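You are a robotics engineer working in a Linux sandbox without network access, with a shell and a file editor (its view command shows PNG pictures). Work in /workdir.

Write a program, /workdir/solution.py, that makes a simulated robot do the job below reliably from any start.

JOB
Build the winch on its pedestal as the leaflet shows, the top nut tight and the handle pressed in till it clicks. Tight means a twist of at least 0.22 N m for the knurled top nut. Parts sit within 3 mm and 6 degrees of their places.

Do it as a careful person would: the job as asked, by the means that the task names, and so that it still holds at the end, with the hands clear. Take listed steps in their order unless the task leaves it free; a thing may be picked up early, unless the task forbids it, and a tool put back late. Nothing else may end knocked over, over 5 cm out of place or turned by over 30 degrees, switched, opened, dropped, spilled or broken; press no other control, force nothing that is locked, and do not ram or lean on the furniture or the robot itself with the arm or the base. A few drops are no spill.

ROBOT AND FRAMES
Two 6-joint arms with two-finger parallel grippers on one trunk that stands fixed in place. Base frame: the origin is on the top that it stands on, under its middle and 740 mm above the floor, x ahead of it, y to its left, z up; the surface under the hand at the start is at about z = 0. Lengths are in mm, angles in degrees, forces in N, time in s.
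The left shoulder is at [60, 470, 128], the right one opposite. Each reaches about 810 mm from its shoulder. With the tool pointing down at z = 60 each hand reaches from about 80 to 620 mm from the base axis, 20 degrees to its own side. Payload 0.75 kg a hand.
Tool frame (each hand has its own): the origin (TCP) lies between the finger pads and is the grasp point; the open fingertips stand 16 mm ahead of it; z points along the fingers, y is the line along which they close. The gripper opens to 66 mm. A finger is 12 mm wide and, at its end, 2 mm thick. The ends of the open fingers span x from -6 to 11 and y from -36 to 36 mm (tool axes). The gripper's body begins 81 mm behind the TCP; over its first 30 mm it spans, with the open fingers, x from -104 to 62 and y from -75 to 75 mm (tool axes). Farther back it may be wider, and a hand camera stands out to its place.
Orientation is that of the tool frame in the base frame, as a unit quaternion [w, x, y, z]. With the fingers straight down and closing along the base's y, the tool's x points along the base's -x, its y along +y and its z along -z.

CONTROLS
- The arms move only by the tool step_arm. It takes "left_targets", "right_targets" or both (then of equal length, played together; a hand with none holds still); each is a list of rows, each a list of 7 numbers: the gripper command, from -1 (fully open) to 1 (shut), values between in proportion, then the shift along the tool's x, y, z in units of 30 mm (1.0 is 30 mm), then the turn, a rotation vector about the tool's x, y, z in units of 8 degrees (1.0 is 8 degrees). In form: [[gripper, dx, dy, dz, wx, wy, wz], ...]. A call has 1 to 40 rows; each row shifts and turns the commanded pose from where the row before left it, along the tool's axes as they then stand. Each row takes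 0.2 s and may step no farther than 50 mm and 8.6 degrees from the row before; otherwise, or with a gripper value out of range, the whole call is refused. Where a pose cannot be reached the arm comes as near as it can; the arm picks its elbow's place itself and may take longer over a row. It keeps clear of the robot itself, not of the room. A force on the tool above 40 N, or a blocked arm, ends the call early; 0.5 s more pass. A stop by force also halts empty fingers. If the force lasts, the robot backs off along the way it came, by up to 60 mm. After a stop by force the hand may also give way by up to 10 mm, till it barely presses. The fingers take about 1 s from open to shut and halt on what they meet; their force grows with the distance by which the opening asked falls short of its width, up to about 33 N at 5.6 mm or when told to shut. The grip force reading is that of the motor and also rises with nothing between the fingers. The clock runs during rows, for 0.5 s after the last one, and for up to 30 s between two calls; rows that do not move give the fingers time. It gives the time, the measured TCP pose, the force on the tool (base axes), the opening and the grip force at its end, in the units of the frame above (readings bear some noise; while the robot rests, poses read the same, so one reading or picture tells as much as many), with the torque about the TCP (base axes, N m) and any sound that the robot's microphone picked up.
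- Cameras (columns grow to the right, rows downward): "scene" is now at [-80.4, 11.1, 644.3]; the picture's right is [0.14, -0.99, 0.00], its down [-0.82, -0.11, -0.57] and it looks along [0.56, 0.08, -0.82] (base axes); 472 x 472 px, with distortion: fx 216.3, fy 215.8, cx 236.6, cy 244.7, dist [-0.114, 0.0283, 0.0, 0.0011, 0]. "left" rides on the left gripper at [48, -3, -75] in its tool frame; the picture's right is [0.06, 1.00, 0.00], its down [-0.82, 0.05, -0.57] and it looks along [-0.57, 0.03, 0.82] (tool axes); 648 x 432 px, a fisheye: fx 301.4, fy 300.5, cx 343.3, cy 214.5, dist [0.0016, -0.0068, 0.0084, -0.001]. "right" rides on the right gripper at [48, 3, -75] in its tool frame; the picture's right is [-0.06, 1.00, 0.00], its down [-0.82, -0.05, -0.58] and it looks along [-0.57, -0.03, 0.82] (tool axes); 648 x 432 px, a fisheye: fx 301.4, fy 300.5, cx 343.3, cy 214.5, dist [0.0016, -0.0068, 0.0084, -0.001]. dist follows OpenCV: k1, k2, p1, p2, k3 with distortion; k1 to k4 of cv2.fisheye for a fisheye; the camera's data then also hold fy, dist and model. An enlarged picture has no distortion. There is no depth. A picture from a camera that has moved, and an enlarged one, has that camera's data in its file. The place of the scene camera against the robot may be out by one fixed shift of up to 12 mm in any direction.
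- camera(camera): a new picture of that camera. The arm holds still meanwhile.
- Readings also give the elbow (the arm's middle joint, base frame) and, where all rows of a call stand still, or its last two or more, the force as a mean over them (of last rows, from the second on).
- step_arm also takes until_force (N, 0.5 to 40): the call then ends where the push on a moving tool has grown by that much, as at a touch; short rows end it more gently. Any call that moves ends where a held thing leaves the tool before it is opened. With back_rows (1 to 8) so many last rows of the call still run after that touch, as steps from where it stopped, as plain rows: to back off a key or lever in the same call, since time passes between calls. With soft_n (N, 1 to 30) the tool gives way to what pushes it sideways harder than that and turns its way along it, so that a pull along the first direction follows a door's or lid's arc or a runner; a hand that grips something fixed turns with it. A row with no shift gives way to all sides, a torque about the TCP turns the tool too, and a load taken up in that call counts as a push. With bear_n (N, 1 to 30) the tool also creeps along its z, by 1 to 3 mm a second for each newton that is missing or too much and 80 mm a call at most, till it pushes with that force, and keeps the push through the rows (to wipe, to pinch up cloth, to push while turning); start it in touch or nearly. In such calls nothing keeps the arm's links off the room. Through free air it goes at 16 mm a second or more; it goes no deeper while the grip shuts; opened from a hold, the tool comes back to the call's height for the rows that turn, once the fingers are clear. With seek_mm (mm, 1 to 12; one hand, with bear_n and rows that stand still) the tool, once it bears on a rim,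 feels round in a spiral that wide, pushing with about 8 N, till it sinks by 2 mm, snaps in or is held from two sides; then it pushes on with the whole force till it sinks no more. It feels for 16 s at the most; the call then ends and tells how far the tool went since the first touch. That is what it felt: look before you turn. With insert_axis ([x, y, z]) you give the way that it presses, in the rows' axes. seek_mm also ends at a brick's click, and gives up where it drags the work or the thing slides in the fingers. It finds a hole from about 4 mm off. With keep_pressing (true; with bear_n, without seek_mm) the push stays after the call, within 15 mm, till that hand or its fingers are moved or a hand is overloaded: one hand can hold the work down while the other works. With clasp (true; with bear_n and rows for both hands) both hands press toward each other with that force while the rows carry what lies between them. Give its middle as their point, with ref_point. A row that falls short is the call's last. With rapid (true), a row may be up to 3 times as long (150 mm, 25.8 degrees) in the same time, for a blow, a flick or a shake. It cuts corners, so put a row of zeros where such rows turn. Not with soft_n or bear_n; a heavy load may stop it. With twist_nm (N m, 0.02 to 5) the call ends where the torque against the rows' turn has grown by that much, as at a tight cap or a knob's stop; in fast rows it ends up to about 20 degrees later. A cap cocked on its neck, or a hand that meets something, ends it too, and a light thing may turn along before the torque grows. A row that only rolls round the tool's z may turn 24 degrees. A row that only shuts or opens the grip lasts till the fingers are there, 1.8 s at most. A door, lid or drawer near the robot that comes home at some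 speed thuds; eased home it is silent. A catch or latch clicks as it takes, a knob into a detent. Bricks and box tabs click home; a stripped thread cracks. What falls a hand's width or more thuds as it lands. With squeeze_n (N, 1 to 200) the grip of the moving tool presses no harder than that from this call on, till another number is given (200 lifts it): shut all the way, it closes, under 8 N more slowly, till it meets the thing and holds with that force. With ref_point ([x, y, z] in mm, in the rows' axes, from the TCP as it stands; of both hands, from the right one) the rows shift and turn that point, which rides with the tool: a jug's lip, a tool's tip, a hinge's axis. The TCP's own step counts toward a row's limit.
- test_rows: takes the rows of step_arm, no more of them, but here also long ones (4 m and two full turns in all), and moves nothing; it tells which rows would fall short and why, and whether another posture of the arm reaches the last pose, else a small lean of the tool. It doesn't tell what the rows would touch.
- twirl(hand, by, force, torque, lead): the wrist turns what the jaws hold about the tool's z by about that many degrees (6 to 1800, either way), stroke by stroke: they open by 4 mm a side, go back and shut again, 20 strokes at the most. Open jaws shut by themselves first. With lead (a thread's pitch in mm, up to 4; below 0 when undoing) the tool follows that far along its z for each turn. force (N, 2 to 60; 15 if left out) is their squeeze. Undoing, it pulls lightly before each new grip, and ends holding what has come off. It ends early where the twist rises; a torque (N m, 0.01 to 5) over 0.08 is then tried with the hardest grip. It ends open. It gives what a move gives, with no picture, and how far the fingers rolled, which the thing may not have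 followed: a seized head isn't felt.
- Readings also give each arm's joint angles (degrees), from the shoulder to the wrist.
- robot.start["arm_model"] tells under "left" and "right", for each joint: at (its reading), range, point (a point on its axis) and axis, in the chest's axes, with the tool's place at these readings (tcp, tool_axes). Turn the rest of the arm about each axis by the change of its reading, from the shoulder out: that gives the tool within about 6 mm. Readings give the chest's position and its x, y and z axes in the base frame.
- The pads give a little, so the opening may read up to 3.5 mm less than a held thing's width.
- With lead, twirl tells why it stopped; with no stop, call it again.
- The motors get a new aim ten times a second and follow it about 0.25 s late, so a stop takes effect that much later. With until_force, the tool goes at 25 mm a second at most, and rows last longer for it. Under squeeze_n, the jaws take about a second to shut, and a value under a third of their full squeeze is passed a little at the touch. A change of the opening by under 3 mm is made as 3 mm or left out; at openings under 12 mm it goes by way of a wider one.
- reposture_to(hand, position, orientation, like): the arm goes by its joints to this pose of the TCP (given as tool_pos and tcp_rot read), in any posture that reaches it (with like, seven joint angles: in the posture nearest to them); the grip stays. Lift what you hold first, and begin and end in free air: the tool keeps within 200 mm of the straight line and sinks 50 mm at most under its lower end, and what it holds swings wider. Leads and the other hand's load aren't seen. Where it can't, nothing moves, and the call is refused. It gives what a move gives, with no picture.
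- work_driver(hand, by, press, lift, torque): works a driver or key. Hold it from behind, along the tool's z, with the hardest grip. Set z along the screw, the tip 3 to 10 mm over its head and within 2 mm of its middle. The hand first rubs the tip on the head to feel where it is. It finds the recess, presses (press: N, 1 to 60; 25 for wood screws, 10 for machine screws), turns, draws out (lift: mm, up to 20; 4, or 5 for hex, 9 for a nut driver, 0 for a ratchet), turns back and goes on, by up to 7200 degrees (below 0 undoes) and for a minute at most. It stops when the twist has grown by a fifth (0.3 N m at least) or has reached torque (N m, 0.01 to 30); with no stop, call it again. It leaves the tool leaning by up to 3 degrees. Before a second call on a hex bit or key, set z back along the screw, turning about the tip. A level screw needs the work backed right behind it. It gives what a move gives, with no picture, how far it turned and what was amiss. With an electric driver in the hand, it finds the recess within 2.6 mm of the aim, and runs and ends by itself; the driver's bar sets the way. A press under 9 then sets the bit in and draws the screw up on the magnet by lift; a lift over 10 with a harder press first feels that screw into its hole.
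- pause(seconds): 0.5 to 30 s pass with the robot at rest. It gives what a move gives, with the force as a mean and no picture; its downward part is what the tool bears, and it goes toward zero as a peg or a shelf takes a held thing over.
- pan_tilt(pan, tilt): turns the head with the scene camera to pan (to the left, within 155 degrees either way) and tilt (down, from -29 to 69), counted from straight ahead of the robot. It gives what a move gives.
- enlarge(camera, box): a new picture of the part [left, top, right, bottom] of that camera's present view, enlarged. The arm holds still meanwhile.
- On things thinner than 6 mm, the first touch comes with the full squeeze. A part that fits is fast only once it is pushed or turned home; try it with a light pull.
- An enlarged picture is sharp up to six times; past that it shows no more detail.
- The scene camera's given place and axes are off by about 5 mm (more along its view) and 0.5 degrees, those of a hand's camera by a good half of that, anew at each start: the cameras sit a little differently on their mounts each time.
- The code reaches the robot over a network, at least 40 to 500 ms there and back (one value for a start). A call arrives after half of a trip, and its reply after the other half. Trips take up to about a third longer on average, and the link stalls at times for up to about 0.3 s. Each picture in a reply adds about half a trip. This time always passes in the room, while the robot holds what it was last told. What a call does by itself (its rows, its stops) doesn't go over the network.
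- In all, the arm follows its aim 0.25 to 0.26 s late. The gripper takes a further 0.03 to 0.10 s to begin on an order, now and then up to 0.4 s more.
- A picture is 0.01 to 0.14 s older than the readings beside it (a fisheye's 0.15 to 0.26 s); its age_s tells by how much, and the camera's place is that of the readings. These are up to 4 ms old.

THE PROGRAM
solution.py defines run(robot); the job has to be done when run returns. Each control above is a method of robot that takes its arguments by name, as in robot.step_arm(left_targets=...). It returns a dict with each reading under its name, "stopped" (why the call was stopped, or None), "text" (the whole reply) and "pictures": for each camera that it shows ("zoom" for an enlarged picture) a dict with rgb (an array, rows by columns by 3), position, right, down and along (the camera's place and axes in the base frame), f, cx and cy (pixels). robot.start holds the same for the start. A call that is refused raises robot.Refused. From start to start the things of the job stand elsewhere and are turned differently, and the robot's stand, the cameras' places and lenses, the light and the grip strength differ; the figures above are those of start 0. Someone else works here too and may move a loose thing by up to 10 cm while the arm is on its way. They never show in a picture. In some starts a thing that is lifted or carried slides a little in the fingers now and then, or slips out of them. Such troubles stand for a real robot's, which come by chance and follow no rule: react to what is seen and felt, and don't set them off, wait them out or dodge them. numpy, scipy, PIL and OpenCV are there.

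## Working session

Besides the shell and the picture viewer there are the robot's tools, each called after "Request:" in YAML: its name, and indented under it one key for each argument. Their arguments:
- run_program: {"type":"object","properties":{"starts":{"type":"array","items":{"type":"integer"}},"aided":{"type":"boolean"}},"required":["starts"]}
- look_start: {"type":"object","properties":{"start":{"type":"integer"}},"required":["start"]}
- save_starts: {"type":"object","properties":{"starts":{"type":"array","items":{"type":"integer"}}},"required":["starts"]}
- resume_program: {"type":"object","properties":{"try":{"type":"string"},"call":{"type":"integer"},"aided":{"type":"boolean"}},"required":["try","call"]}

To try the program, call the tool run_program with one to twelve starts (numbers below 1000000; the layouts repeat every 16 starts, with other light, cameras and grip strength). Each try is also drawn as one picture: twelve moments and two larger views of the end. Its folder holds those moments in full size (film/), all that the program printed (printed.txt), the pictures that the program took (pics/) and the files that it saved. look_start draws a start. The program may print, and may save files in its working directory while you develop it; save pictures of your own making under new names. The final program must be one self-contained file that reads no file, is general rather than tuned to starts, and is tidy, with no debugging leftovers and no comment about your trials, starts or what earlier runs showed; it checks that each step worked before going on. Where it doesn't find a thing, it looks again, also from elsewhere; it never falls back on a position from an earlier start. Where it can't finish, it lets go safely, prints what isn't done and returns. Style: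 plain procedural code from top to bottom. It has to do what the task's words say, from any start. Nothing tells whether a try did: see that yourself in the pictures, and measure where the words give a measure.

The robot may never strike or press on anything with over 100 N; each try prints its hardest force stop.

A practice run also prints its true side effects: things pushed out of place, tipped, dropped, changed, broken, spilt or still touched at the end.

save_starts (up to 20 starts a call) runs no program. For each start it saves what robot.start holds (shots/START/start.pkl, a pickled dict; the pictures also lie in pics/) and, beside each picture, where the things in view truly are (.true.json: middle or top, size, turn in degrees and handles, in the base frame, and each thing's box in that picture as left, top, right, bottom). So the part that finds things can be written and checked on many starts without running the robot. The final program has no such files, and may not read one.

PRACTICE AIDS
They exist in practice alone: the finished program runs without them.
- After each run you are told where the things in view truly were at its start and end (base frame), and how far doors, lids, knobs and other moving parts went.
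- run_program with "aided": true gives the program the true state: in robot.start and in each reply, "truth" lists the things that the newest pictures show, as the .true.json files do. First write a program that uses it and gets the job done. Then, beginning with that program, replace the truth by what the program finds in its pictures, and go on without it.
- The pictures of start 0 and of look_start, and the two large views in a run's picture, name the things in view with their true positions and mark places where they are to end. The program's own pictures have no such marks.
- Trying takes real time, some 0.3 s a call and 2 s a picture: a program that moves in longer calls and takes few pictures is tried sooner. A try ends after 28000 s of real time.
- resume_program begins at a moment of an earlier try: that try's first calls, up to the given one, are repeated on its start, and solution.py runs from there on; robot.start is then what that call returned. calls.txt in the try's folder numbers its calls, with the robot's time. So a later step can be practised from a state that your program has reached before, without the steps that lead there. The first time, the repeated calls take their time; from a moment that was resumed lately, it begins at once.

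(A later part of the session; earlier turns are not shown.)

```bash
cd /workdir && cat src/60_parts.py src/65_survey.py
```

```text
# ---------------------------------------------------------------- the parts' shapes

def height_of(kind):
    return max(z for _, z in KINDS[kind]['section'])


def radius_of(kind):
    return max(r for r, _ in KINDS[kind]['section'])


def grip_point(kind):
    return np.array((BALANCE, 0, 21 + 0.08 * BALANCE) if kind == 'handle' else (0, 0, height_of(kind)), float)


def like_turns(kind, step=15):
    """The turns after which a part looks the same."""
    return np.arange(0, 360, KINDS[kind].get('alike') or step)


def toppled(kind, at):
    return kind != 'handle' and lean_of(at) > 45


def both_sides(half):
    return np.array(half + [(x, -y) for x, y in half[::-1]], float)


def carry_edges(m, edges):
    return np.c_[carry(m, edges[:, :3]), edges[:, 3:6] @ m[:3, :3].T]


def hidden_by(kind, points, eye):
    """Which points the body of a part hides from the eye, all in the part's frame."""
    shape = KINDS[kind]
    if 'body' not in shape:
        body = np.zeros((2000, 700), np.uint8)
        cut = shape['section'] + [(0, 0)] * (shape['section'][0][0] == 0)
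        cut += [(cut[-1][0] - 3, 0), (cut[-1][0] - 8, cut[0][1] - 4)] * (kind in ('drum', 'deep jaw'))
        cv2.fillPoly(body, [np.round(np.array(cut) * 10 + (0, 10)).astype(np.int32)], 1)
        shape['body'] = cv2.erode(body, np.ones((3, 3), np.uint8))
    ray = eye - points[:, :3]
    nearby = np.geomspace(0.4, 130, 30) / norm(ray, axis=1, keepdims=True)
    crossing = (np.linspace(0.5, height_of(kind) - 0.5, 12) - points[:, 2:3]) / (ray[:, 2:] + 1e-9)
    steps = points[:, None, :3] + np.clip(np.hstack([nearby, crossing]), nearby[:, :1], 1)[..., None] * ray[:, None]
    return shape['body'][np.clip(steps[..., 2] * 10 + 10.5, 0, 1999).astype(int),
                         np.clip(norm(steps[..., :2], axis=2) * 10 + 0.5, 0, 699).astype(int)].any(1)


def pocket_edges(pockets, z):
    return [carry_edges(shift(x, y, z) @ about(2, turn), polygon(both_sides(rim), 0))
            for x, y, turn in pockets for rim in POCKET_RIMS]


def part_edges(kind, eye):
    """The edges of a part that can be seen from the eye, in the part's frame."""
    section = KINDS[kind]['section']
    if kind == 'pawl' and eye[2] < 0.5 * norm(eye[:2]):
        corners = both_sides(PAWL_SIDE)
        across = corners @ (eye[1], -eye[0])
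        ends = corners[[across.argmin(), across.argmax()]]
        return np.vstack([segment((*end, 1), (*end, 13), 14) for end in ends]
                         + [segment((*ends[0], z), (*ends[1], z), 16) for z in (0, 14)])
    if kind == 'pawl':
        return np.vstack([polygon(both_sides(PAWL_TOP), 14, 0.7), polygon(both_sides(PAWL_SIDE), 13.3, 2.5)])
    if kind == 'gear':
        tooth = np.array([(12.7, -1.8, 0), (16, -0.72, 0), (16, 0.72, 0), (12.7, 1.8, 0)])
        outline = carry(about(2, np.arange(16) * 22.5), tooth).reshape(-1, 3)[:, :2]
        return np.vstack([polygon(outline, 12, 2), circle(4.25, 12)])
    edges = [circle(r, z, count=int(max(40, 1.5 * r)) if z > 1 else 20) for r, z in section if r > 0]
    edges += [flanks(low, high, eye, int(2 + (high[1] - low[1]) / 3)) for high, low in zip(section, section[1:])
              if high[1] - low[1] > 8 + 0.5 * abs(high[0] - low[0])]
    if kind == 'knob':
        edges = edges[:2] + edges[4:]
    if kind == 'pedestal':
        edges += pocket_edges(BASE_POCKETS, POCKET_TOP) + [circle(r, BOSS_TOP, boss, 30) for boss in BOSSES for r in (9, 5.14)]
        edges += [circle(3.45, 25, 52 * about(2, a)[:2, 0], 20) for a in (0, -40, 140, 180)]
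    if kind == 'drum':
        edges += pocket_edges(DRUM_POCKETS, 99)
    if kind == 'feeder':
        edges += [segment((24, s * 8, 4), (49, s * 5.3, 4), 14) for s in (-1, 1)] + [segment((56.5, -5, 8), (56.5, 5, 8), 6)]
    if kind == 'handle':
        edges.append(carry_edges(shift(KNOB, 0, 0), part_edges('knob', eye - (KNOB, 0, 0))))
        bar = np.vstack([segment(*[(x, side * half, levels[k]) for x, half, *levels in BAR], 40)
                         for side in (-1, 1) for k in (0, 1)])
        facing = (eye - bar[:, :3] - np.outer(eye[0] - bar[:, 0], (0, 0, 0.08)))[:, 1:] * np.repeat(
            [(-1, -1), (-1, 1), (1, -1), (1, 1)], 40, axis=0)
        edges.append(bar[(facing > 0).any(1) & ~hidden_by('knob', bar[:, :3] - (KNOB, 0, 0), eye - (KNOB, 0, 0))])
    edges = np.vstack(edges)
    return edges[~hidden_by(kind, edges, eye)]


def visible_edges(thing, at, eye):
    """Those edges of a thing at this pose that no other part hides; the eye is in the thing's frame."""
    edges = part_edges(thing['kind'], eye)
    for other in [JOB['base']] + JOB['things']:
        if other is not thing and other['state'] != 'lost':
            place = inv(pose_of(other)) @ at
            if len(edges) and norm(place[:2, 3]) < 200:
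                edges = edges[~hidden_by(other['kind'], carry(place, edges[:, :3]), carry(place, eye))]
    return edges


def pose_of(thing):
    return hand_pose(thing['hand']) @ ARM[thing['hand']]['holds'] if thing['state'] == 'held' else thing['pose']


def part_blocks(kind, at):
    """A part as obstacles."""
    x, y, z = at[:3, 3]
    turn = heading(at[:, 0])
    if kind == 'handle':
        balls = part_balls(kind)
        return [block(x, y, r, z + r) for (x, y, z), r in zip(carry(at, balls[:, :3]), balls[:, 3])]
    if toppled(kind, at):
        middle = carry(at, (0, 0, height_of(kind) / 2))
        return [block(*middle[:2], radius_of(kind), middle[2] + radius_of(kind), heading(at[:, 2]), height_of(kind) / 2)]
    if kind == 'pawl':
        return [block(x, y, 4, z + 14, turn, 4.5)]
    section = KINDS[kind]['section']
    blocks = [block(x, y, r, z + top) for r, top in section
              if not any(r1 >= r and top1 >= top and (r1, top1) != (r, top) for r1, top1 in section)]
    if kind == 'drum':
        blocks += [block(*carry(at, (px, py, 0))[:2], 6.7, z + 99, turn, 4.5) for px, py, _ in DRUM_POCKETS]
    if kind == 'feeder':
        blocks.append(block(*carry(at, (38, 0, 0))[:2], 7, z + 9, turn, 13))
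    return blocks


def part_balls(kind):
    """Balls that stand for a part in the hand."""
    if kind == 'handle':
        bar = [(x, 0, 21 + 0.08 * x, 10) for x in range(20, KNOB, 12)]
        return np.array([(0, 0, 8, 8), (0, 0, 17, 15)] + bar + [(KNOB, 0, z, 15) for z in range(47, 110, 12)], float)
    balls = [(*point[:3], 0) for r, z in KINDS[kind]['section'] for point in circle(r, z, count=4 + int(r / 2))]
    balls += [(0, 0, z, 8) for z in range(8, height_of(kind) - 20, 12)]
    return np.array(balls + [(x, 0, 4, 5) for x in (30, 42, 53)] * (kind == 'feeder'), float)


def known_blocks(without=None):
    furniture = [[*carry(at, (*b[:2], 0))[:2], heading(at[:, 0]), *b[3:]] for kind, at in JOB['furniture'].items()
                 for b in FURNITURE[kind]]
    parts = [b for thing in JOB['things'] if thing is not without and thing['state'] in ('loose', 'built')
             for b in part_blocks(thing['kind'], thing['pose'])]
    bases = [block(*SHOULDER[h][:2] + ARM[h]['errors'][6:8], 112, 200) for h in HANDS]
    return JOB['fixtures'] + furniture + parts + bases + MAST


def all_obstacles(without=None):
    return known_blocks(without) + JOB['unknown']


def pedestal_blocks():
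    at = JOB['pedestal']
    x, y, turn = *at[:2, 3], heading(at[:, 0])
    return ([block(x, y, 3, 20, turn, 77, 82), block(x, y, 62, 25), block(x, y, 18, 50), block(x, y, 15, POST_TOP)]
            + [block(*carry(at, (*boss, 0))[:2], 9, 37.6) for boss in BOSSES]
            + [block(*carry(at, (px, py, 0))[:2], 6.7, 37.5, turn + pt, 4.5) for px, py, pt in BASE_POCKETS])


# ---------------------------------------------------------------- measuring a part

def picture_of(h, thing, margin=12):
    """An enlarged picture of a thing where it is thought to be."""
    r, top = radius_of(thing['kind']) + margin, height_of(thing['kind'])
    outline = np.vstack([circle(r, z, count=12) for z in (top + margin / 2, -margin / 2)])
    if thing['kind'] == 'handle':
        outline = np.vstack([outline] + [circle(r, z, (KNOB, 0), 6) for z in (30, 125)])
    if thing['kind'] == 'feeder':
        outline = np.vstack([outline, circle(margin, 5, (55, 0), 6)])
    return snap(h, carry(inv(camera_pose(h, ARM[h]['q'])) @ pose_of(thing), outline[:, :3]), 0)


def measure(pictures, thing, spread, search=0, variants=np.eye(4)[None], pivot=None, within=999):
    """A thing's pose from pictures, and the share of its edges that were met. spread is how far it may be from where
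    it is thought to be, along and about its own axes; search (mm) and variants of its pose widen the first look.
    Only edges within so far of its axis count."""
    pivot = grip_point(thing['kind']) if pivot is None else pivot
    spread = np.array(spread, float)
    start = guess = pose_of(thing)

    def changed(x):
        return start @ shift(*pivot) @ pose(x) @ shift(*-np.array(pivot))

    def edges_from(eye, picture=None):
        edges = visible_edges(thing, start, eye)
        return edges[norm(edges[:, :2], axis=1) < within]
    guesses, slides, effects = guess @ variants, [], []
    for picture in pictures if search else ():
        view = inv(picture['pose'])
        edges = edges_from(carry(inv(guess), picture['pose'][:3, 3]))
        shown = edges[uncovered(picture, pixels(picture, carry(guess, edges[:, :3])))]
        if len(shown) < 20:
            return guess, 0
        middle = shown[:, :3].mean(0)
        index, slide, _ = slide_to_match(picture, view @ guesses, shown if len(variants) == 1 else edges,
                                         search * picture['f'] / carry(view @ guess, middle)[2])
        start, guesses = guesses[index], guesses[index:index + 1]
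        slides.append(slide)
        effects.append(slopes(lambda x: pixels(picture, carry(changed(x * spread), middle)), np.zeros(6))[1])
    if search:
        effect = np.vstack(effects)
        start = changed(spread * np.linalg.solve(effect.T @ effect + np.eye(6), effect.T @ np.concatenate(slides)))
    x, share, count, told = fit_edges(pictures, edges_from, lambda x, p: inv(p['pose']) @ changed(x), np.zeros(6),
                                      spread / 4, (9, 6, 4, 3, 3))
    for p in pictures: note_fit(p, inv(p['pose']) @ changed(x), edges_from, '%s %.2f' % (thing['kind'], share))  #D
    note('measure', thing['kind'], gap(guess, changed(x), pivot), share, count)  #D
    return changed(x), share * (count >= 20)


def refined(pictures, thing, search):
    """The pose of a resting part that may be so far from where it is thought to be, and the share of its edges met."""
    alike = KINDS[thing['kind']].get('alike', 0)
    swing = min(alike / 2, 180 if search > 5 else 12)
    spread = [search, search, 3, 0.01, 0.01, 8 if alike else 0.01]
    variants = about(2, np.linspace(-swing, swing, 1 + 2 * int(swing / 3)))
    if thing['kind'] == 'handle' or lean_of(thing['pose']) > 3:
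        rolls = np.arange(-24, 25, 4) if thing['kind'] == 'handle' and search > 5 else [0]
        variants, spread = shift(0, 0, 35) @ about(0, rolls) @ shift(0, 0, -35), [search, search, search, 4, 4, 4]
    return measure(pictures, thing, spread, search, variants)


# ---------------------------------------------------------------- surveying the top

def overview(h, point):
    """A picture of the top round a point as if a hand's camera looked straight down, put together from enlarged ones."""
    at = camera_pose(h, ARM[h]['q'])
    xs, ys = (np.arange(v + VIEW_REACH, v - VIEW_REACH, -1 / MAP_SCALE) for v in point[:2])
    total, weights = np.zeros((len(xs), len(ys), 3), np.float32), np.zeros((len(xs), len(ys), 1), np.float32)
    for rows, columns in itertools.product((slice(len(xs) // 2 + 20), slice(len(xs) // 2 - 20, None)), repeat=2):
        picture = snap(h, carry(inv(at), [(xs[rows][i], ys[columns][j], 0) for i in (0, -1) for j in (0, -1)]), 0)
        free = np.uint8(uncovered(picture, np.dstack(np.meshgrid(*map(np.arange, picture['rgb'].shape[1::-1]))), 1))
        layers = np.dstack([picture['rgb'], np.minimum(cv2.distanceTransform(free, cv2.DIST_L1, 3), 30)]).astype(np.float32)
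        layers = top_view(picture, layers, xs[rows], ys[columns], 0)
        total[rows, columns] += layers[..., :3] * layers[..., 3:]
        weights[rows, columns] += layers[..., 3:]
    x, y, z = at[:3, 3]
    return dict(rgb=total / np.maximum(weights, 1e-6), fingers=np.uint8(weights[..., 0] < 1), camera=h,
                pose=shift(x, y, z) @ about(2, -90) @ about(0, 180), f=z * MAP_SCALE,
                cx=(ys[0] - y) * MAP_SCALE, cy=(xs[0] - x) * MAP_SCALE)


def tour(lookouts):
    """Overviews of the top round some points, each by the nearer hand."""
    views = []
    for x, y in lookouts:
        h = 'left' if y > 0 else 'right'
        try:
            park(OTHER[h])
            face(h, np.array([x, y, 0]), (460,), (85, 75, 65, 55))
        except Trouble:
            continue
        views.append(overview(h, (x, y)))
    return views


def colour_map(view, colour):
    """How much each pixel of an overview looks like a colour."""
    if 'against mat' not in view:
        mat = (view['fingers'] == 0) & (tones(view)[..., 1] < -0.08)
        usual = np.median(tones(view)[mat], 0) if mat.any() else np.zeros(3, np.float32)
        mat = np.float32(mat & (norm((tones(view) - usual)[..., 1:], axis=2) < 0.1))[..., None]
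        local = (cv2.blur(tones(view) * mat, (91, 91)) + 1e-3 * usual) / (cv2.blur(mat, (91, 91))[..., None] + 1e-3)
        view['against mat'] = tones(view) - local
    if colour not in view:
        mean, spread = np.float32(COLOURS[colour])
        likeness = np.exp(-0.5 * (((view['against mat'] - mean) / spread) ** 2).sum(2))
        view[colour] = 1 - likeness if colour == 'not mat' else 1 - (1 - likeness) ** 2
    return view[colour]


def outline_of(kind, grow):
    """The outline of a piece of furniture, grown by so much, as pairs of points at its foot and top."""
    if kind == 'leaflet':
        points = carry(about(1, -63), polygon(both_sides([(-grow, 210 + grow), (99, 210 + grow)]), 0, 8)[:, :3])
        return np.stack([points[points[:, 2] < 80]] * 2, 1)
    blocks = np.array(FURNITURE[kind], float)
    halves = blocks[:, 3:5] + 0.85 * blocks[:, 5:6]
    pairs = np.vstack([np.stack([polygon(b[:2] + (half + grow) * both_sides([(1, 1), (-1, 1)]), z, 10)[:, :3]
                                 for z in (0, b[6])], 1) for b, half in zip(blocks, halves) if half[1] > 5])
    return pairs[((abs(pairs[:, :1, :2] - blocks[:, :2]) - halves).max(2).min(1) > 3) | (grow < 0)]


def pattern_of(kind, lying):
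    """Where a thing shows a colour and where it shows none: the colour, a weight, and rows of points of which the least
    coloured counts."""
    if kind in FURNITURE:
        colour = 'white' if kind == 'leaflet' else 'wood'
        return [(colour, 1, outline_of(kind, -3).reshape(-1, 1, 3)), (colour, -1, outline_of(kind, 4))]
    if kind == 'handle':
        knob = np.vstack([circle(10, z, (KNOB, 0), 4) for z in (48, 60, 80, 100, 115)])[:, None, :3]
        bar = np.array([[(x, 0, 21 + 0.08 * x)] for x in range(20, 180, 16)] + [[(x, 0, z)] for x in (-9, 9) for z in (8, 22)])
        beside = np.array([[(x, 18 * s, 21 + 0.08 * x), (x, 0, 21 + 0.08 * x + 16 * s), (x, 0, 21 + 0.08 * x - 16 * s)]
                           for x in (40, 90, 140) for s in (-1, 1)] + [[(-22, 0, 22)] * 3])
        return [('red', 0.6, knob), ('steel', 0.5, bar), ('steel', -0.3, beside),
                ('red', -0.2, np.array([[(KNOB, 0, 130)], [(KNOB, 0, 30)]]))]
    (colour, *rings), radius, height = PAINT[kind], radius_of(kind), height_of(kind)
    if lying:
        box = both_sides([(1, 1), (-1, 1)])
        inside, outside = (carry(shift(0, 0, height / 2) @ about(0, 90), polygon(box * size, 0, height / 4)[:, :3])
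                           for size in ((radius / 2, height / 2 - 2), (radius + 3, height / 2 + 3)))
        return [(colour, 1, inside[:, None]), ('not mat', -1, outside[:, None])]
    if kind == 'pawl':
        inside, outside = (polygon(both_sides(PAWL_TOP) * size, 14, 4)[:, None, :3] for size in ((0.8, 0.5), (1.3, 1.9)))
        return [(colour, 1, inside), ('not mat', -1, outside)]
    inside = [circle(r, z, count=12) for r, z in rings] + [segment((28, 0, 4), (50, 0, 4))] * (kind == 'feeder')
    outside = [circle(radius + 3, z, count=12)[:, :3] for z in (height * (kind == 'pin'), height)]
    return [(colour, 1, np.vstack(inside)[:, None, :3]), ('not mat', -1, np.stack(outside, 1))]


def grounded(kind, poses):
    """Poses raised or lowered till the part just touches the top."""
    balls = part_balls(kind)
    return shift(0, 0, (balls[:, 3] - carry(poses, balls[:, :3])[..., 2]).max(-1)) @ poses


def ways_to_rest(kind, lying):
    turns = about(2, np.arange(0, 360, 6 if kind in FURNITURE else 15))
    if kind == 'handle':
        rolls, pitches = np.meshgrid(np.arange(-180, 180, 15), np.arange(-15, 16, 7.5))
        return grounded(kind, (turns[:, None, None] @ about(1, pitches) @ about(0, rolls)).reshape(-1, 4, 4))
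    if lying:
        return grounded(kind, turns @ about(0, 90))
    return turns if kind in ('pawl', 'feeder', *FURNITURE) else turns[:1]


def colour_match(views, pattern, poses):
    """How well the free parts of some overviews show a thing's pattern at each of these poses."""
    total = 0
    for colour, weight, points in pattern:
        places = carry(poses, points.reshape(-1, 3))
        value, count = 0.002, 0.01
        for view in views:
            spots = pixels(view, places)
            free = sample(view['free'], spots)
            value, count = value + free * sample(colour_map(view, colour), spots), count + free
        total = total + weight * (value / count).reshape(len(poses), len(points), -1).min(2).mean(1)
    return total


def likely_poses(view, others, kind, lying, count):
    """The poses in which a thing's pattern best matches an overview, and some others with it, each with its match."""
    pattern, rests, random = pattern_of(kind, lying), ways_to_rest(kind, lying), np.random.default_rng(0)
    colour, _, points = pattern[0]
    marks = np.vstack([points[::3, 0] for *_, points in pattern])
    freedom = np.array([1, 1, *[0.7 * (kind == 'handle')] * 3, 60 / np.ptp(marks)])
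    rows, columns = np.nonzero((colour_map(view, colour) * view['free'])[::3, ::3] > 0.6)
    if not len(rows):
        return []
    spots = random.integers(len(rows), size=min(3 * len(rows) * len(rests), 20000))
    rests = random.choice(rests, len(spots))
    eye, anchors = view['pose'][:3, 3], carry(rests, random.choice(points, len(spots)))[:, 0]
    rays = np.c_[view['cy'] - 3 * rows[spots], view['cx'] - 3 * columns[spots]] / view['f']
    poses = shift(*(eye[:2] + rays * (eye[2] - anchors[:, 2:]) - anchors[:, :2]).T, 0) @ rests
    poses = poses[np.argsort(-colour_match([view], pattern, poses))[:1000]]
    matches = colour_match([view] + others, pattern, poses)
    poses, found = poses[np.argsort(-matches)[:(matches > 0.2).sum()]], []
    while len(poses) and len(found) < count:
        best = poses[0]
        for size in (12, 8, 6, 4, 4, 3, 3, 2, 2, 1, 0.5)[6 * (np.ptp(marks) < 150):]:
            x, y, z, *angles = size * freedom[:, None] * random.normal(size=(6, 100)) * (np.arange(100) > 0)
            middle = shift(*carry(best, marks.mean(0)))
            tries = shift(x, y, z) @ middle @ about(0, angles[0]) @ about(1, angles[1]) @ about(2, angles[2]) @ inv(middle) @ best
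            matches = colour_match([view] + others, pattern, tries)
            best = tries[matches.argmax()]
        found.append((matches.max(), best))
        for done in (poses[0], best):
            poses = poses[norm(carry(poses, marks.mean(0)) - carry(done, marks.mean(0)), axis=1) > 15]
    return found


def free_pixels(view, blocks):
    """The pixels of an overview that neither the fingers nor these obstacles cover."""
    free = np.zeros_like(view['fingers'])
    cv2.fillConvexPoly(free, pixels(view, WORK_AREA).astype(np.int32), 1)
    free = np.pad((free > view['fingers'])[1:-1, 1:-1], 1).astype(np.uint8)
    for x, y, turn, length, width, radius, top in blocks:
        rim = circle(radius + 2, 0, count=16)[:, :3]
        rim += np.sign(rim) * (length, width, 0)
        outline = carry(shift(x, y, np.array([0, min(top, 0.8 * view['pose'][2, 3])])) @ about(2, turn), rim)
        cv2.fillConvexPoly(free, cv2.convexHull(pixels(view, outline.reshape(-1, 3)).astype(np.int32)), 0)
    return free


def strange_pixels(view):
    """The free pixels of an overview that show something big which is not the mat."""
    other = np.uint8(colour_map(view, 'not mat') > 0.7) & view['free']
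    return cv2.morphologyEx(other, cv2.MORPH_OPEN, np.ones((int(45 * MAP_SCALE),) * 2, np.uint8))


def missing(kind):
    if kind in FURNITURE:
        return kind not in JOB['furniture']
    return sum(thing['kind'] == kind and thing['state'] == 'lost' for thing in JOB['things'])


def sightings_of(views, kind):
    """Where some overviews may show a thing of a kind, each with its merit: by the colours, for a part by its edges too,
    and more if a second overview agrees."""
    long, guesses, found = kind in ('handle', *FURNITURE), [], []
    for view in views:
        others = [other for other in views if other is not view and long]
        for lying in (False, True)[kind == 'spindle':1 + (kind in ('pin', 'pawl', 'cage', 'spindle'))]:
            guesses += [(*guess, view) for guess in likely_poses(view, others, kind, lying, 1 + missing(kind))]
    if kind in FURNITURE:
        return [(match + 0.3, kind, at) for match, at, _ in guesses]
    guesses = sorted(guesses, key=lambda guess: -guess[0])[:8 + 6 * missing(kind)]
    if kind in IN_RACK and 'rack' in JOB['furniture']:
        guesses += [(0.7, JOB['furniture']['rack'] @ shift(0, y, z) @ about(0, roll), view)
                    for y, z, roll in IN_RACK[kind] for view in views]
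    for match, at, view in guesses:
        if uncovered(view, pixels(view, carry(at, part_balls(kind)[:, :3]))).mean() > 0.7:
            at, share = refined([view], dict(kind=kind, pose=at, state='loose'), 6)
            note('guess', kind, at[:3, 3], lean_of(at), match, share)  #D
            found.append(((match + share) / 2, at, view))
    agreeing = [[second for second, place, other in found if other is not view and norm((place - at)[:3, 3]) < 10]
                for _, at, view in found]
    return [(0.6 * merit + 0.4 * min(max(seconds + [merit - 0.15]), merit), kind, at)
            for (merit, at, _), seconds in zip(found, agreeing)]


def recognise(views, least):
    """Notes those of the missing things that some overviews show. What is seen best has the first claim to its place."""
    for group in BIGGEST_FIRST:
        for view in views if any(missing(kind) for kind in group) else ():
            view['free'] = free_pixels(view, known_blocks() * ('handle' not in group))
            if group in BIGGEST_FIRST[-2:]:
                view['free'] &= 1 - cv2.dilate(strange_pixels(view), np.ones((int(30 * MAP_SCALE),) * 2, np.uint8))
        finds, claimed = [find for kind in group if missing(kind) for find in sightings_of(views, kind)], []
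        finds = [(merit - 0.15 * sum(kind == name and norm((at - place)[:2, 3]) < 8 for name, place in JOB['not there']), kind, at)
                 for merit, kind, at in finds]
        for merit, kind, at in sorted(finds, key=lambda find: -find[0]):
            if merit > least and kind in FURNITURE:
                JOB['furniture'].setdefault(kind, at)
            elif merit > least and missing(kind):
                middle = carry(at, (0, 0, height_of(kind) / 2))
                if all(norm((middle - other)[:2]) > radius + 8 for other, radius in claimed):
                    note('find', kind, middle, lean_of(at), merit)  #D
                    claimed.append((middle, max(radius_of(kind), 15 * toppled(kind, at))))
                    thing = next(thing for thing in JOB['things'] if thing['kind'] == kind and thing['state'] == 'lost')
                    thing.update(pose=at, state='loose')
                    thing['merit'] = merit  #D


def strange_blocks(views):
    """Obstacles for the places where every overview that takes them in shows something big and unknown."""
    cells = np.array([(x, y, 0) for x in range(200, 780, 30) for y in range(-560, 700, 30)], float)
    seen = strange = 0
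    for view in views:
        view['free'], spots = free_pixels(view, known_blocks()), pixels(view, cells[None])
        seen, strange = seen + sample(view['free'], spots)[0], strange + sample(strange_pixels(view), spots)[0]
    return [block(x, y, 25, 200) for x, y, _ in cells[(seen > 0) & (strange == seen)]]


def unsurveyed(height, far):
    """Obstacles for a top that has not been looked over: what lies on it, and what may stand beyond far."""
    return [block(300, 0, 5, height, 0, 600, 800), block(far + 250, 0, 5, 280, 0, 250, 800)]


def survey(first=()):
    """Looks for the parts that are missing: round some first points, all over the top, then from other places."""
    views = []
    for lookouts, least in [(first, 0.62), (LOOKOUTS, 0.6), (LOOKOUTS + (-70, 90), 0.55), (LOOKOUTS + (60, -90), 0.5)]:
        if len(lookouts) and any(thing['state'] == 'lost' for thing in JOB['things']):
            views += tour(lookouts)
            recognise(views, least)
            note_views(views)  #D
    return views
```

```bash
cd /workdir && cat src/70_plan.py src/90_run.py; cat dev/debug.py
```

```text
# ---------------------------------------------------------------- choosing grips

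def grip_pose(kind, lean, turn, side=0, beyond=99):
    """The hand's pose in a part's frame: the camera side toward the heading turn, the fingers leaning that way, and
    the middle of as much pad as reaches over the part on the part's axis, unless their ends may go only so far beyond
    that. The handle's bar may be taken from a side."""
    hand = about(1, -lean) @ about(0, 180)
    if kind == 'drum':
        return about(2, turn) @ shift(0, 0, 59) @ hand @ shift(-3, 0, -7)
    u, v = (w.ravel() for w in np.meshgrid(np.linspace(0, 1, 21), np.linspace(0, 1, 33)))
    pad = np.c_[(1 - u) * (1 - v), u * (1 - v), u * v, (1 - u) * v] @ PAD
    pad = carry(hand, np.insert(pad, 1, 0, axis=1))
    lowest, bite = pad[:, 2].min(), KINDS[kind]['bite']
    middle = np.average(pad[:, 0], weights=(pad[:, 2] < lowest + bite) * (1 - v))
    excess = max((np.sign(lean) * (pad[:, 0] - middle)).max() - beyond, 0)
    top = shift(*grip_point(kind))
    if kind == 'handle':
        top = top @ about(1, -4.5) @ about(0, side) @ shift(0, 0, 6.5)
    return top @ about(2, turn) @ shift(-middle - np.sign(lean) * excess, 0, -bite - excess - lowest) @ hand


def grips_for(kind, leans=None, beyond=99):
    """The grips on a kind of part, each with how much less it is liked than the first."""
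    leans = list(dict.fromkeys(leans or KINDS[kind]['leans']))
    grips = [(grip_pose(kind, lean, turn, side, beyond), 0.5 * leans.index(lean)) for lean in leans
             for turn in KINDS[kind].get('turns', (0,)) for side in ((0, 90, -90) if kind == 'handle' else (0,))]
    if kind == 'handle':
        hand, knob = hand_balls(opening_for(kind)), part_balls(kind)[-6:]
        grips = [(grip, dislike) for grip, dislike in grips
                 if (cdist(knob[:, :3], carry(grip, hand[:, :3])) - hand[:, 3]).min() > 25]
    return grips


def shunned(h, grip):
    """How much less a grip is liked for having failed at this step."""
    return 6 * sum(h == plan['hand'] and np.allclose(grip, plan['grip']) for plan in JOB['tried'])


def opening_for(kind):
    return min(KINDS[kind]['width'] + 11, 66)


def backed_off(kind, hand, distance):
    """A gripping pose drawn back along the way by which the fingers come and go."""
    if kind in ('drum', 'handle'):
        return hand @ shift(0, 0, -distance * (1.5 if kind == 'drum' else 1))
    return shift(0, 0, distance) @ hand


def ease(h, hands, width, obstacles, theirs=()):
    """How well an arm does at each row of hand poses: the clearance and the joints' room, or far below zero."""
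    q = joints_for(h, hands)
    room = np.minimum(joint_room(q), (q[..., 2] - 22) / 2).min(1)
    score = np.full(len(q), -99.0)
    ok = (np.nan_to_num(room, nan=-1) > 2) & (np.ptp(q, axis=1).max(1) < 90)
    if ok.any():
        clear = clearance(h, q[ok].reshape(-1, 6), width, obstacles, tips=4, theirs=theirs).reshape(ok.sum(), -1).min(1)
        score[ok] = np.where(clear > 4, np.minimum(clear, 12) + 0.25 * np.minimum(room[ok], 20), clear - 50)
    return score


def pick_option(h, thing, at, grip):
    """The best way to take a part that lies at this pose with a given grip: the score, and the turn into a like
    pose that the part has to be given in thought."""
    kind = thing['kind']
    spins = about(2, like_turns(kind, 10))
    if toppled(kind, at):
        spins = about(2, [0] if kind == 'pawl' else [0, 180])
        spins = np.vstack([spins] + [shift(0, 0, height_of(kind)) @ about(0, 180) @ spins] * (kind != 'spindle'))
    hands = at @ spins @ grip
    way = [backed_off(kind, hands, d) for d in (0, 15, 35)] + [shift(0, 0, lift_for(kind)) @ hands]
    score = ease(h, np.stack(way, 1), opening_for(kind), all_obstacles(thing))
    return score.max(), spins[score.argmax()]


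def lift_for(kind):
    return {'spindle': 55, 'handle': 35}.get(kind, 25)


def built(kind):
    """The topmost part of a kind on the pedestal."""
    return max((thing for thing in [JOB['base']] + JOB['things'] if thing['kind'] == kind and thing['state'] == 'built'),
               key=lambda thing: thing['pose'][2, 3])


def seat_of(step):
    x, y, z, turn = step['seat']
    return built(step['on'])['pose'] @ shift(x, y, z) @ about(2, turn)


def press_option(h, thing, at, holder_q):
    """The best pose, and its score, in which an arm's shut fingers stand on the head of the handle at this pose
    while the other arm holds its bar."""
    leans, turns = (v.ravel() for v in np.meshgrid((0, 15, -15, 30, -30, 42), np.arange(0, 360, 20)))
    hands = at @ shift(0, 0, height_of('handle')) @ about(2, turns) @ about(1, -leans) @ about(0, 180) @ shift(-3, 0, -16)
    obstacles = all_obstacles(thing) + [b for b in part_blocks('handle', at) if norm(b[:2] - at[:2, 3]) > 40]
    score = ease(h, np.stack([shift(0, 0, z) @ hands for z in (0, 30)], 1), 0, obstacles,
                 arm_balls(OTHER[h], holder_q[None], 20)[0]) - abs(leans) / 8
    return score.max(), hands[score.argmax()]


def place_option(h, thing, step, grip):
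    """The best way to put a part in with a given grip: the score, the turn on its seat, and how high to let go."""
    kind = thing['kind']
    obstacles = all_obstacles(thing)
    spins = np.arange(-180, 180, 15) if kind == 'handle' else like_turns(kind)
    seats = seat_of(step) @ about(2, spins)
    hands = seats @ grip
    score, release = np.full(len(hands), -99.0), np.zeros(len(hands))
    for height in step['release']:
        todo = np.flatnonzero(score < 0)
        if len(todo):
            way = [shift(0, 0, z) @ hands[todo] for z in np.linspace(height, step['clear'] + 14, 2 + int(step['clear'] / 30))]
            way.append(backed_off(kind, way[0], 25))
            score[todo] = ease(h, np.stack(way, 1), KINDS[kind]['width'] + 6, obstacles)
            release[todo] = height
    for k in np.flatnonzero(score > 0) if kind == 'handle' else ():
        pressing = press_option(OTHER[h], thing, seats[k], joints_for(h, hands[k]))[0]
        score[k] = max(score[k] + pressing - abs(spins[k]) / 30, 1) if pressing > 0 else -1
    score = np.where(score > 0, np.maximum(score - 0.2 * release, 0.1), score)
    return score.max(), spins[score.argmax()], release[score.argmax()]


def place_options(thing, step):
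    """All the ways in which a hand can put a part in."""
    options = []
    for h in HANDS:
        for grip, dislike in grips_for(thing['kind']):
            score, spin, release = place_option(h, thing, step, grip)
            if score > 0:
                options.append(dict(score=score - dislike - shunned(h, grip), hand=h, grip=grip, seat_spin=spin, release=release))
    return options


def direct_plan(thing, at, places):
    """The best way to take a part from this pose and put it in with one and the same grip."""
    plans = []
    for place in places:
        score, spin = pick_option(place['hand'], thing, at, place['grip'])
        if score > 0:
            plans.append(dict(place, score=place['score'] + score, spin=spin))
    return max(plans, key=lambda plan: plan['score'], default=None)


def relay_plan(thing, places):
    """A way to set a part down where a hand can take it again and put it in."""
    kind = thing['kind']
    takings, grips = [], grips_for(kind, KINDS[kind]['leans'] + (0, -15, 15, -45) * (kind != 'drum'))
    if toppled(kind, thing['pose']):
        grips = grips_for(kind, TOPPLED_LEANS, carry(thing['pose'], grip_point(kind))[2] - 1.5)
    for h in HANDS:
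        options = [(*pick_option(h, thing, thing['pose'], grip), grip) for grip, _ in grips]
        options = [dict(score=score - lean_of(-grip) / 20 - shunned(h, grip), hand=h, grip=grip, spin=spin)
                   for score, spin, grip in options if score > 0]
        takings += sorted(options, key=lambda option: -option['score'])[:4]
    spots = np.array([(x, y, 0, 0) for x in range(140, 520, 25) for y in range(-300, 480, 25)], float)
    free = distances(spots + (0, 0, 1e4, 0), [b[:6] + [2e4] for b in all_obstacles(thing)]) - radius_of(kind)
    free = np.where(free > 80, 80, free) - 35 * (kind == 'feeder')
    merit = free - 0.25 * np.max([norm(spots[:, :2] - SHOULDER[h][:2], axis=1) for h in HANDS], 0)
    plans, tried = [], []
    for k in np.argsort(-merit):
        if free[k] < 12 or any(norm(spots[k] - other) < 45 for other in tried):
            continue
        tried.append(spots[k])
        for yaw in range(0, int(KINDS[kind].get('alike', 1)), 45):
            at = shift(*spots[k, :3]) @ about(2, yaw)
            onward = direct_plan(thing, at, places)
            for taking in takings if onward else ():
                score, spin = pick_option(taking['hand'], thing, at, taking['grip'])
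                if score > 0:
                    plans.append(dict(taking, score=taking['score'] + score + onward['score'], relay=at @ spin))
        if len(tried) >= (4 if plans else 25):
            break
    return max(plans, key=lambda plan: plan['score'], default=None)


def stroke_plan(thing, angle):
    """The grip with which a built part can be turned farthest toward an angle in one stroke, and how far."""
    kind, plans = thing['kind'], []
    spins = np.sign(angle) * np.arange(0, 360, 10)
    wanted = int(np.ceil(min(abs(angle), 130) / 10))
    for h, (grip, dislike) in itertools.product(HANDS, grips_for(kind)[:1 if kind == 'drum' else None]):
        hands = thing['pose'] @ about(2, spins) @ grip
        score = ease(h, np.stack([hands, backed_off(kind, hands, 25)], 1), opening_for(kind), all_obstacles(thing))
        q = joints_for(h, hands)
        score[(abs(q - np.roll(q, 1, 0)).max(1) > 28) | (abs(q[:, 5]) > 160)] = -1
        for start in range(36 if kind in ('drum', 'nut') else 1):
            ahead = np.minimum.accumulate(np.roll(score, -start)[:wanted + 1])
            count = (ahead > 0).sum() - 1
            if count > 0:
                plans.append(dict(score=3 * count + ahead[count] - dislike - shunned(h, grip), hand=h, grip=grip,
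                                  spin=about(2, spins[start]), angle=np.sign(angle) * min(abs(angle), 10 * count)))
    if not plans:
        raise Trouble('no way to turn the %s' % kind)
    return max(plans, key=lambda plan: plan['score'])


def clear_hands():
    """Sets what a hand still holds back down, and draws both arms back."""
    for h in HANDS:
        if ARM[h]['thing']:
            park(OTHER[h])
            set_down(h, ARM[h]['thing']['pose'])
    for h in sorted(HANDS, key=lambda h: -hand_pose(h)[2, 3]):
        park(h)


def persist(action, *arguments):
    """Does a step. After a mishap it clears the hands, looks for what is lost and tries again in another way."""
    JOB['tried'] = []
    for attempt in range(8):
        try:
            if attempt:
                clear_hands()
                lost = [thing['pose'][:2, 3] for thing in JOB['things'] if thing['state'] == 'lost']
                survey([lost[0] + aside for aside in ((0, 0), (70, 70), (-70, -70))] if lost else ())
            return action(*arguments)
        except (Trouble, JOB['robot'].Refused) as trouble:
            reason = str(trouble)
            note('TROUBLE', reason)  #D
            note_state('trouble')  #D
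    raise Trouble(reason)


def get_ready():
    """Finds the pedestal, learns where the hands truly are, and finds the parts."""
    JOB['unknown'] = unsurveyed(190, 500)
    clear_hands()
    find_pedestal()
    JOB['unknown'] = unsurveyed(140, JOB['pedestal'][0, 3] + 190)
    for h in HANDS:
        for attempt in range(4):
            if find_fingers(h):
                break
            travel(h, viewing_poses(h, JOB['pedestal'][:3, 3], 66, (380,), (70,))[-attempt * 7])
        calibrate(h)
        park(h)
    views = survey()
    JOB['unknown'] = strange_blocks(views) + JOB['unknown'][1:] * missing('leaflet')
    note('strange', len(JOB['unknown']), list(JOB['furniture']))  #D


def build(first=0):
    for number, step in enumerate(STEPS[first:], first):
        kind, JOB['done'] = step['kind'], number
        note_state('step%02d' % number)  #D
        if kind == 'deep jaw':
            persist(turn_to, built('drum'), 90)
        persist(fit_part, step)
        if kind in ('feeder', 'handle'):
            persist(turn_to, built(kind), step['seat'][3])
        if kind == 'nut':
            persist(tighten, built(kind))
    JOB['done'] = len(STEPS)


def run(robot):
    wake_up(robot)
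    JOB['done'] = 0
    try:
        get_ready()
        build()
    except (Trouble, robot.Refused) as trouble:
        print('Not done: %s. Still to fit: %s.' % (trouble, ', '.join(step['kind'] for step in STEPS[JOB['done']:])))
    try:
        clear_hands()
    except (Trouble, robot.Refused) as trouble:
        print('The hands could not be cleared: %s.' % trouble)
    note_end()  #D
import numpy as np, pickle, time, os, sys, cv2
np.set_printoptions(precision=2,suppress=True,linewidth=220)
DBG={'pics':[],'log':None,'t':0,'n':0,'truth':None,'calls':0,'keep':False,'fits':0}
def _sol():
    f=sys._getframe(2)
    return f.f_globals
def note(*a):
    if a[0]=='TROUBLE': DBG.setdefault('troubles',[]).append('%d %s'%(DBG['t'],a[1][:50]))
    if DBG['log'] is None: DBG['log']=open('log.txt','a'); DBG['t0']=time.time()
    print('[%4d %4.0f p%d]'%(DBG['t'],time.time()-DBG['t0'],DBG['n']),*[np.round(x,2) if isinstance(x,(float,np.floating)) else x for x in a],file=DBG['log'],flush=True)
def note_call(h,reply):
    DBG['t']=reply['time_s']; DBG['calls']+=1
    if reply['stopped']: note('STOPPED',h,reply['stopped'],'|',reply['text'][:300])
    for l in reply['text'].split('\n'):
        if l and not l.startswith(('time_s','left_','right_','chest ','head pan','left joints allow','right joints allow')): note('TEXT',l[:400])
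def note_settle(h,k,miss):
    DBG['settle']=(k,miss)
    if DBG.get('verbose'): note('  settle',k,miss)
def note_picture(p,reply):
    p['n']=DBG['n']; DBG['n']+=1
    if reply.get('truth'): DBG['truth']=reply['truth']; p['truth']=reply['truth']
    if DBG['keep']:
        os.makedirs('pk',exist_ok=True); pickle.dump(p,open('pk/%03d.pkl'%p['n'],'wb'))
def note_fit(p,seen,edges_from,tag=''):
    g=sys._getframe(1).f_globals
    if not DBG.get('draw',True) or 'n' not in p: return
    E=edges_from(np.linalg.inv(seen)[:3,3],p); u=g['project'](p,g['carry'](seen,E[:,:3])); ok=g['uncovered'](p,u)
    im=p.setdefault('drawn',(255*(p['rgb']/255.)**.7).astype(np.uint8)[:,:,::-1].copy())
    for x,k in zip(u,ok):
        if np.abs(x).max()<5000: cv2.circle(im,(int(x[0]*16),int(x[1]*16)),14,(255,0,255) if k else (0,0,255),-1,cv2.LINE_AA,4)
    if 'n' not in p: return
    cv2.putText(im,'%d %s'%(p['n'],tag),(3,16),0,0.6,(0,255,255),1,cv2.LINE_AA)
    os.makedirs('fit',exist_ok=True); cv2.imwrite('fit/%03d.jpg'%p['n'],im,[cv2.IMWRITE_JPEG_QUALITY,90])
def note_plan(thing,plan):
    g=plan['grip']; lean=np.degrees(np.arctan2(g[2,0],-g[2,2]))
    note('PLAN',thing['kind'],thing['pose'][:3,3],plan['hand'],'lean %.0f score %.1f'%(lean,plan['score']),{k:float(v) for k,v in plan.items() if k in('angle','seat_spin','release')},plan['relay'][:2,3] if 'relay' in plan else '')
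def note_creep(h,change,moved,bias):
    if DBG.get('verbose'): note('    creep',change,moved,bias)
def note_views(views):
    pickle.dump(([{k:(x.round().astype(np.uint8) if k=='rgb' else x) for k,x in v.items() if k in('rgb','fingers','camera','pose','f','cx','cy')} for v in views],sys._getframe(1).f_globals['JOB']['robot'].start.get('truth')),open('views.pkl' if not os.path.exists('step00.pkl') else 'views_%d.pkl'%DBG['t'],'wb'))
def note_state(name):
    g=sys._getframe(1).f_globals
    if name=='trouble': name+='%d'%DBG['t']
    note('STATE',name,'t=%.2f'%DBG['t'])
    pickle.dump(({h:dict(a,reply=None) for h,a in g['ARM'].items()},{k:v for k,v in g['JOB'].items() if k not in('robot','hook')},DBG['t']),open(name+'.pkl','wb'))
def note_end():
    note_state_g=sys._getframe(1).f_globals; J=note_state_g['JOB']
    note('END',J['done']); print('done',J['done'],'real %.0f s'%(time.time()-DBG['t0']),'troubles',DBG.get('troubles',[]))
```

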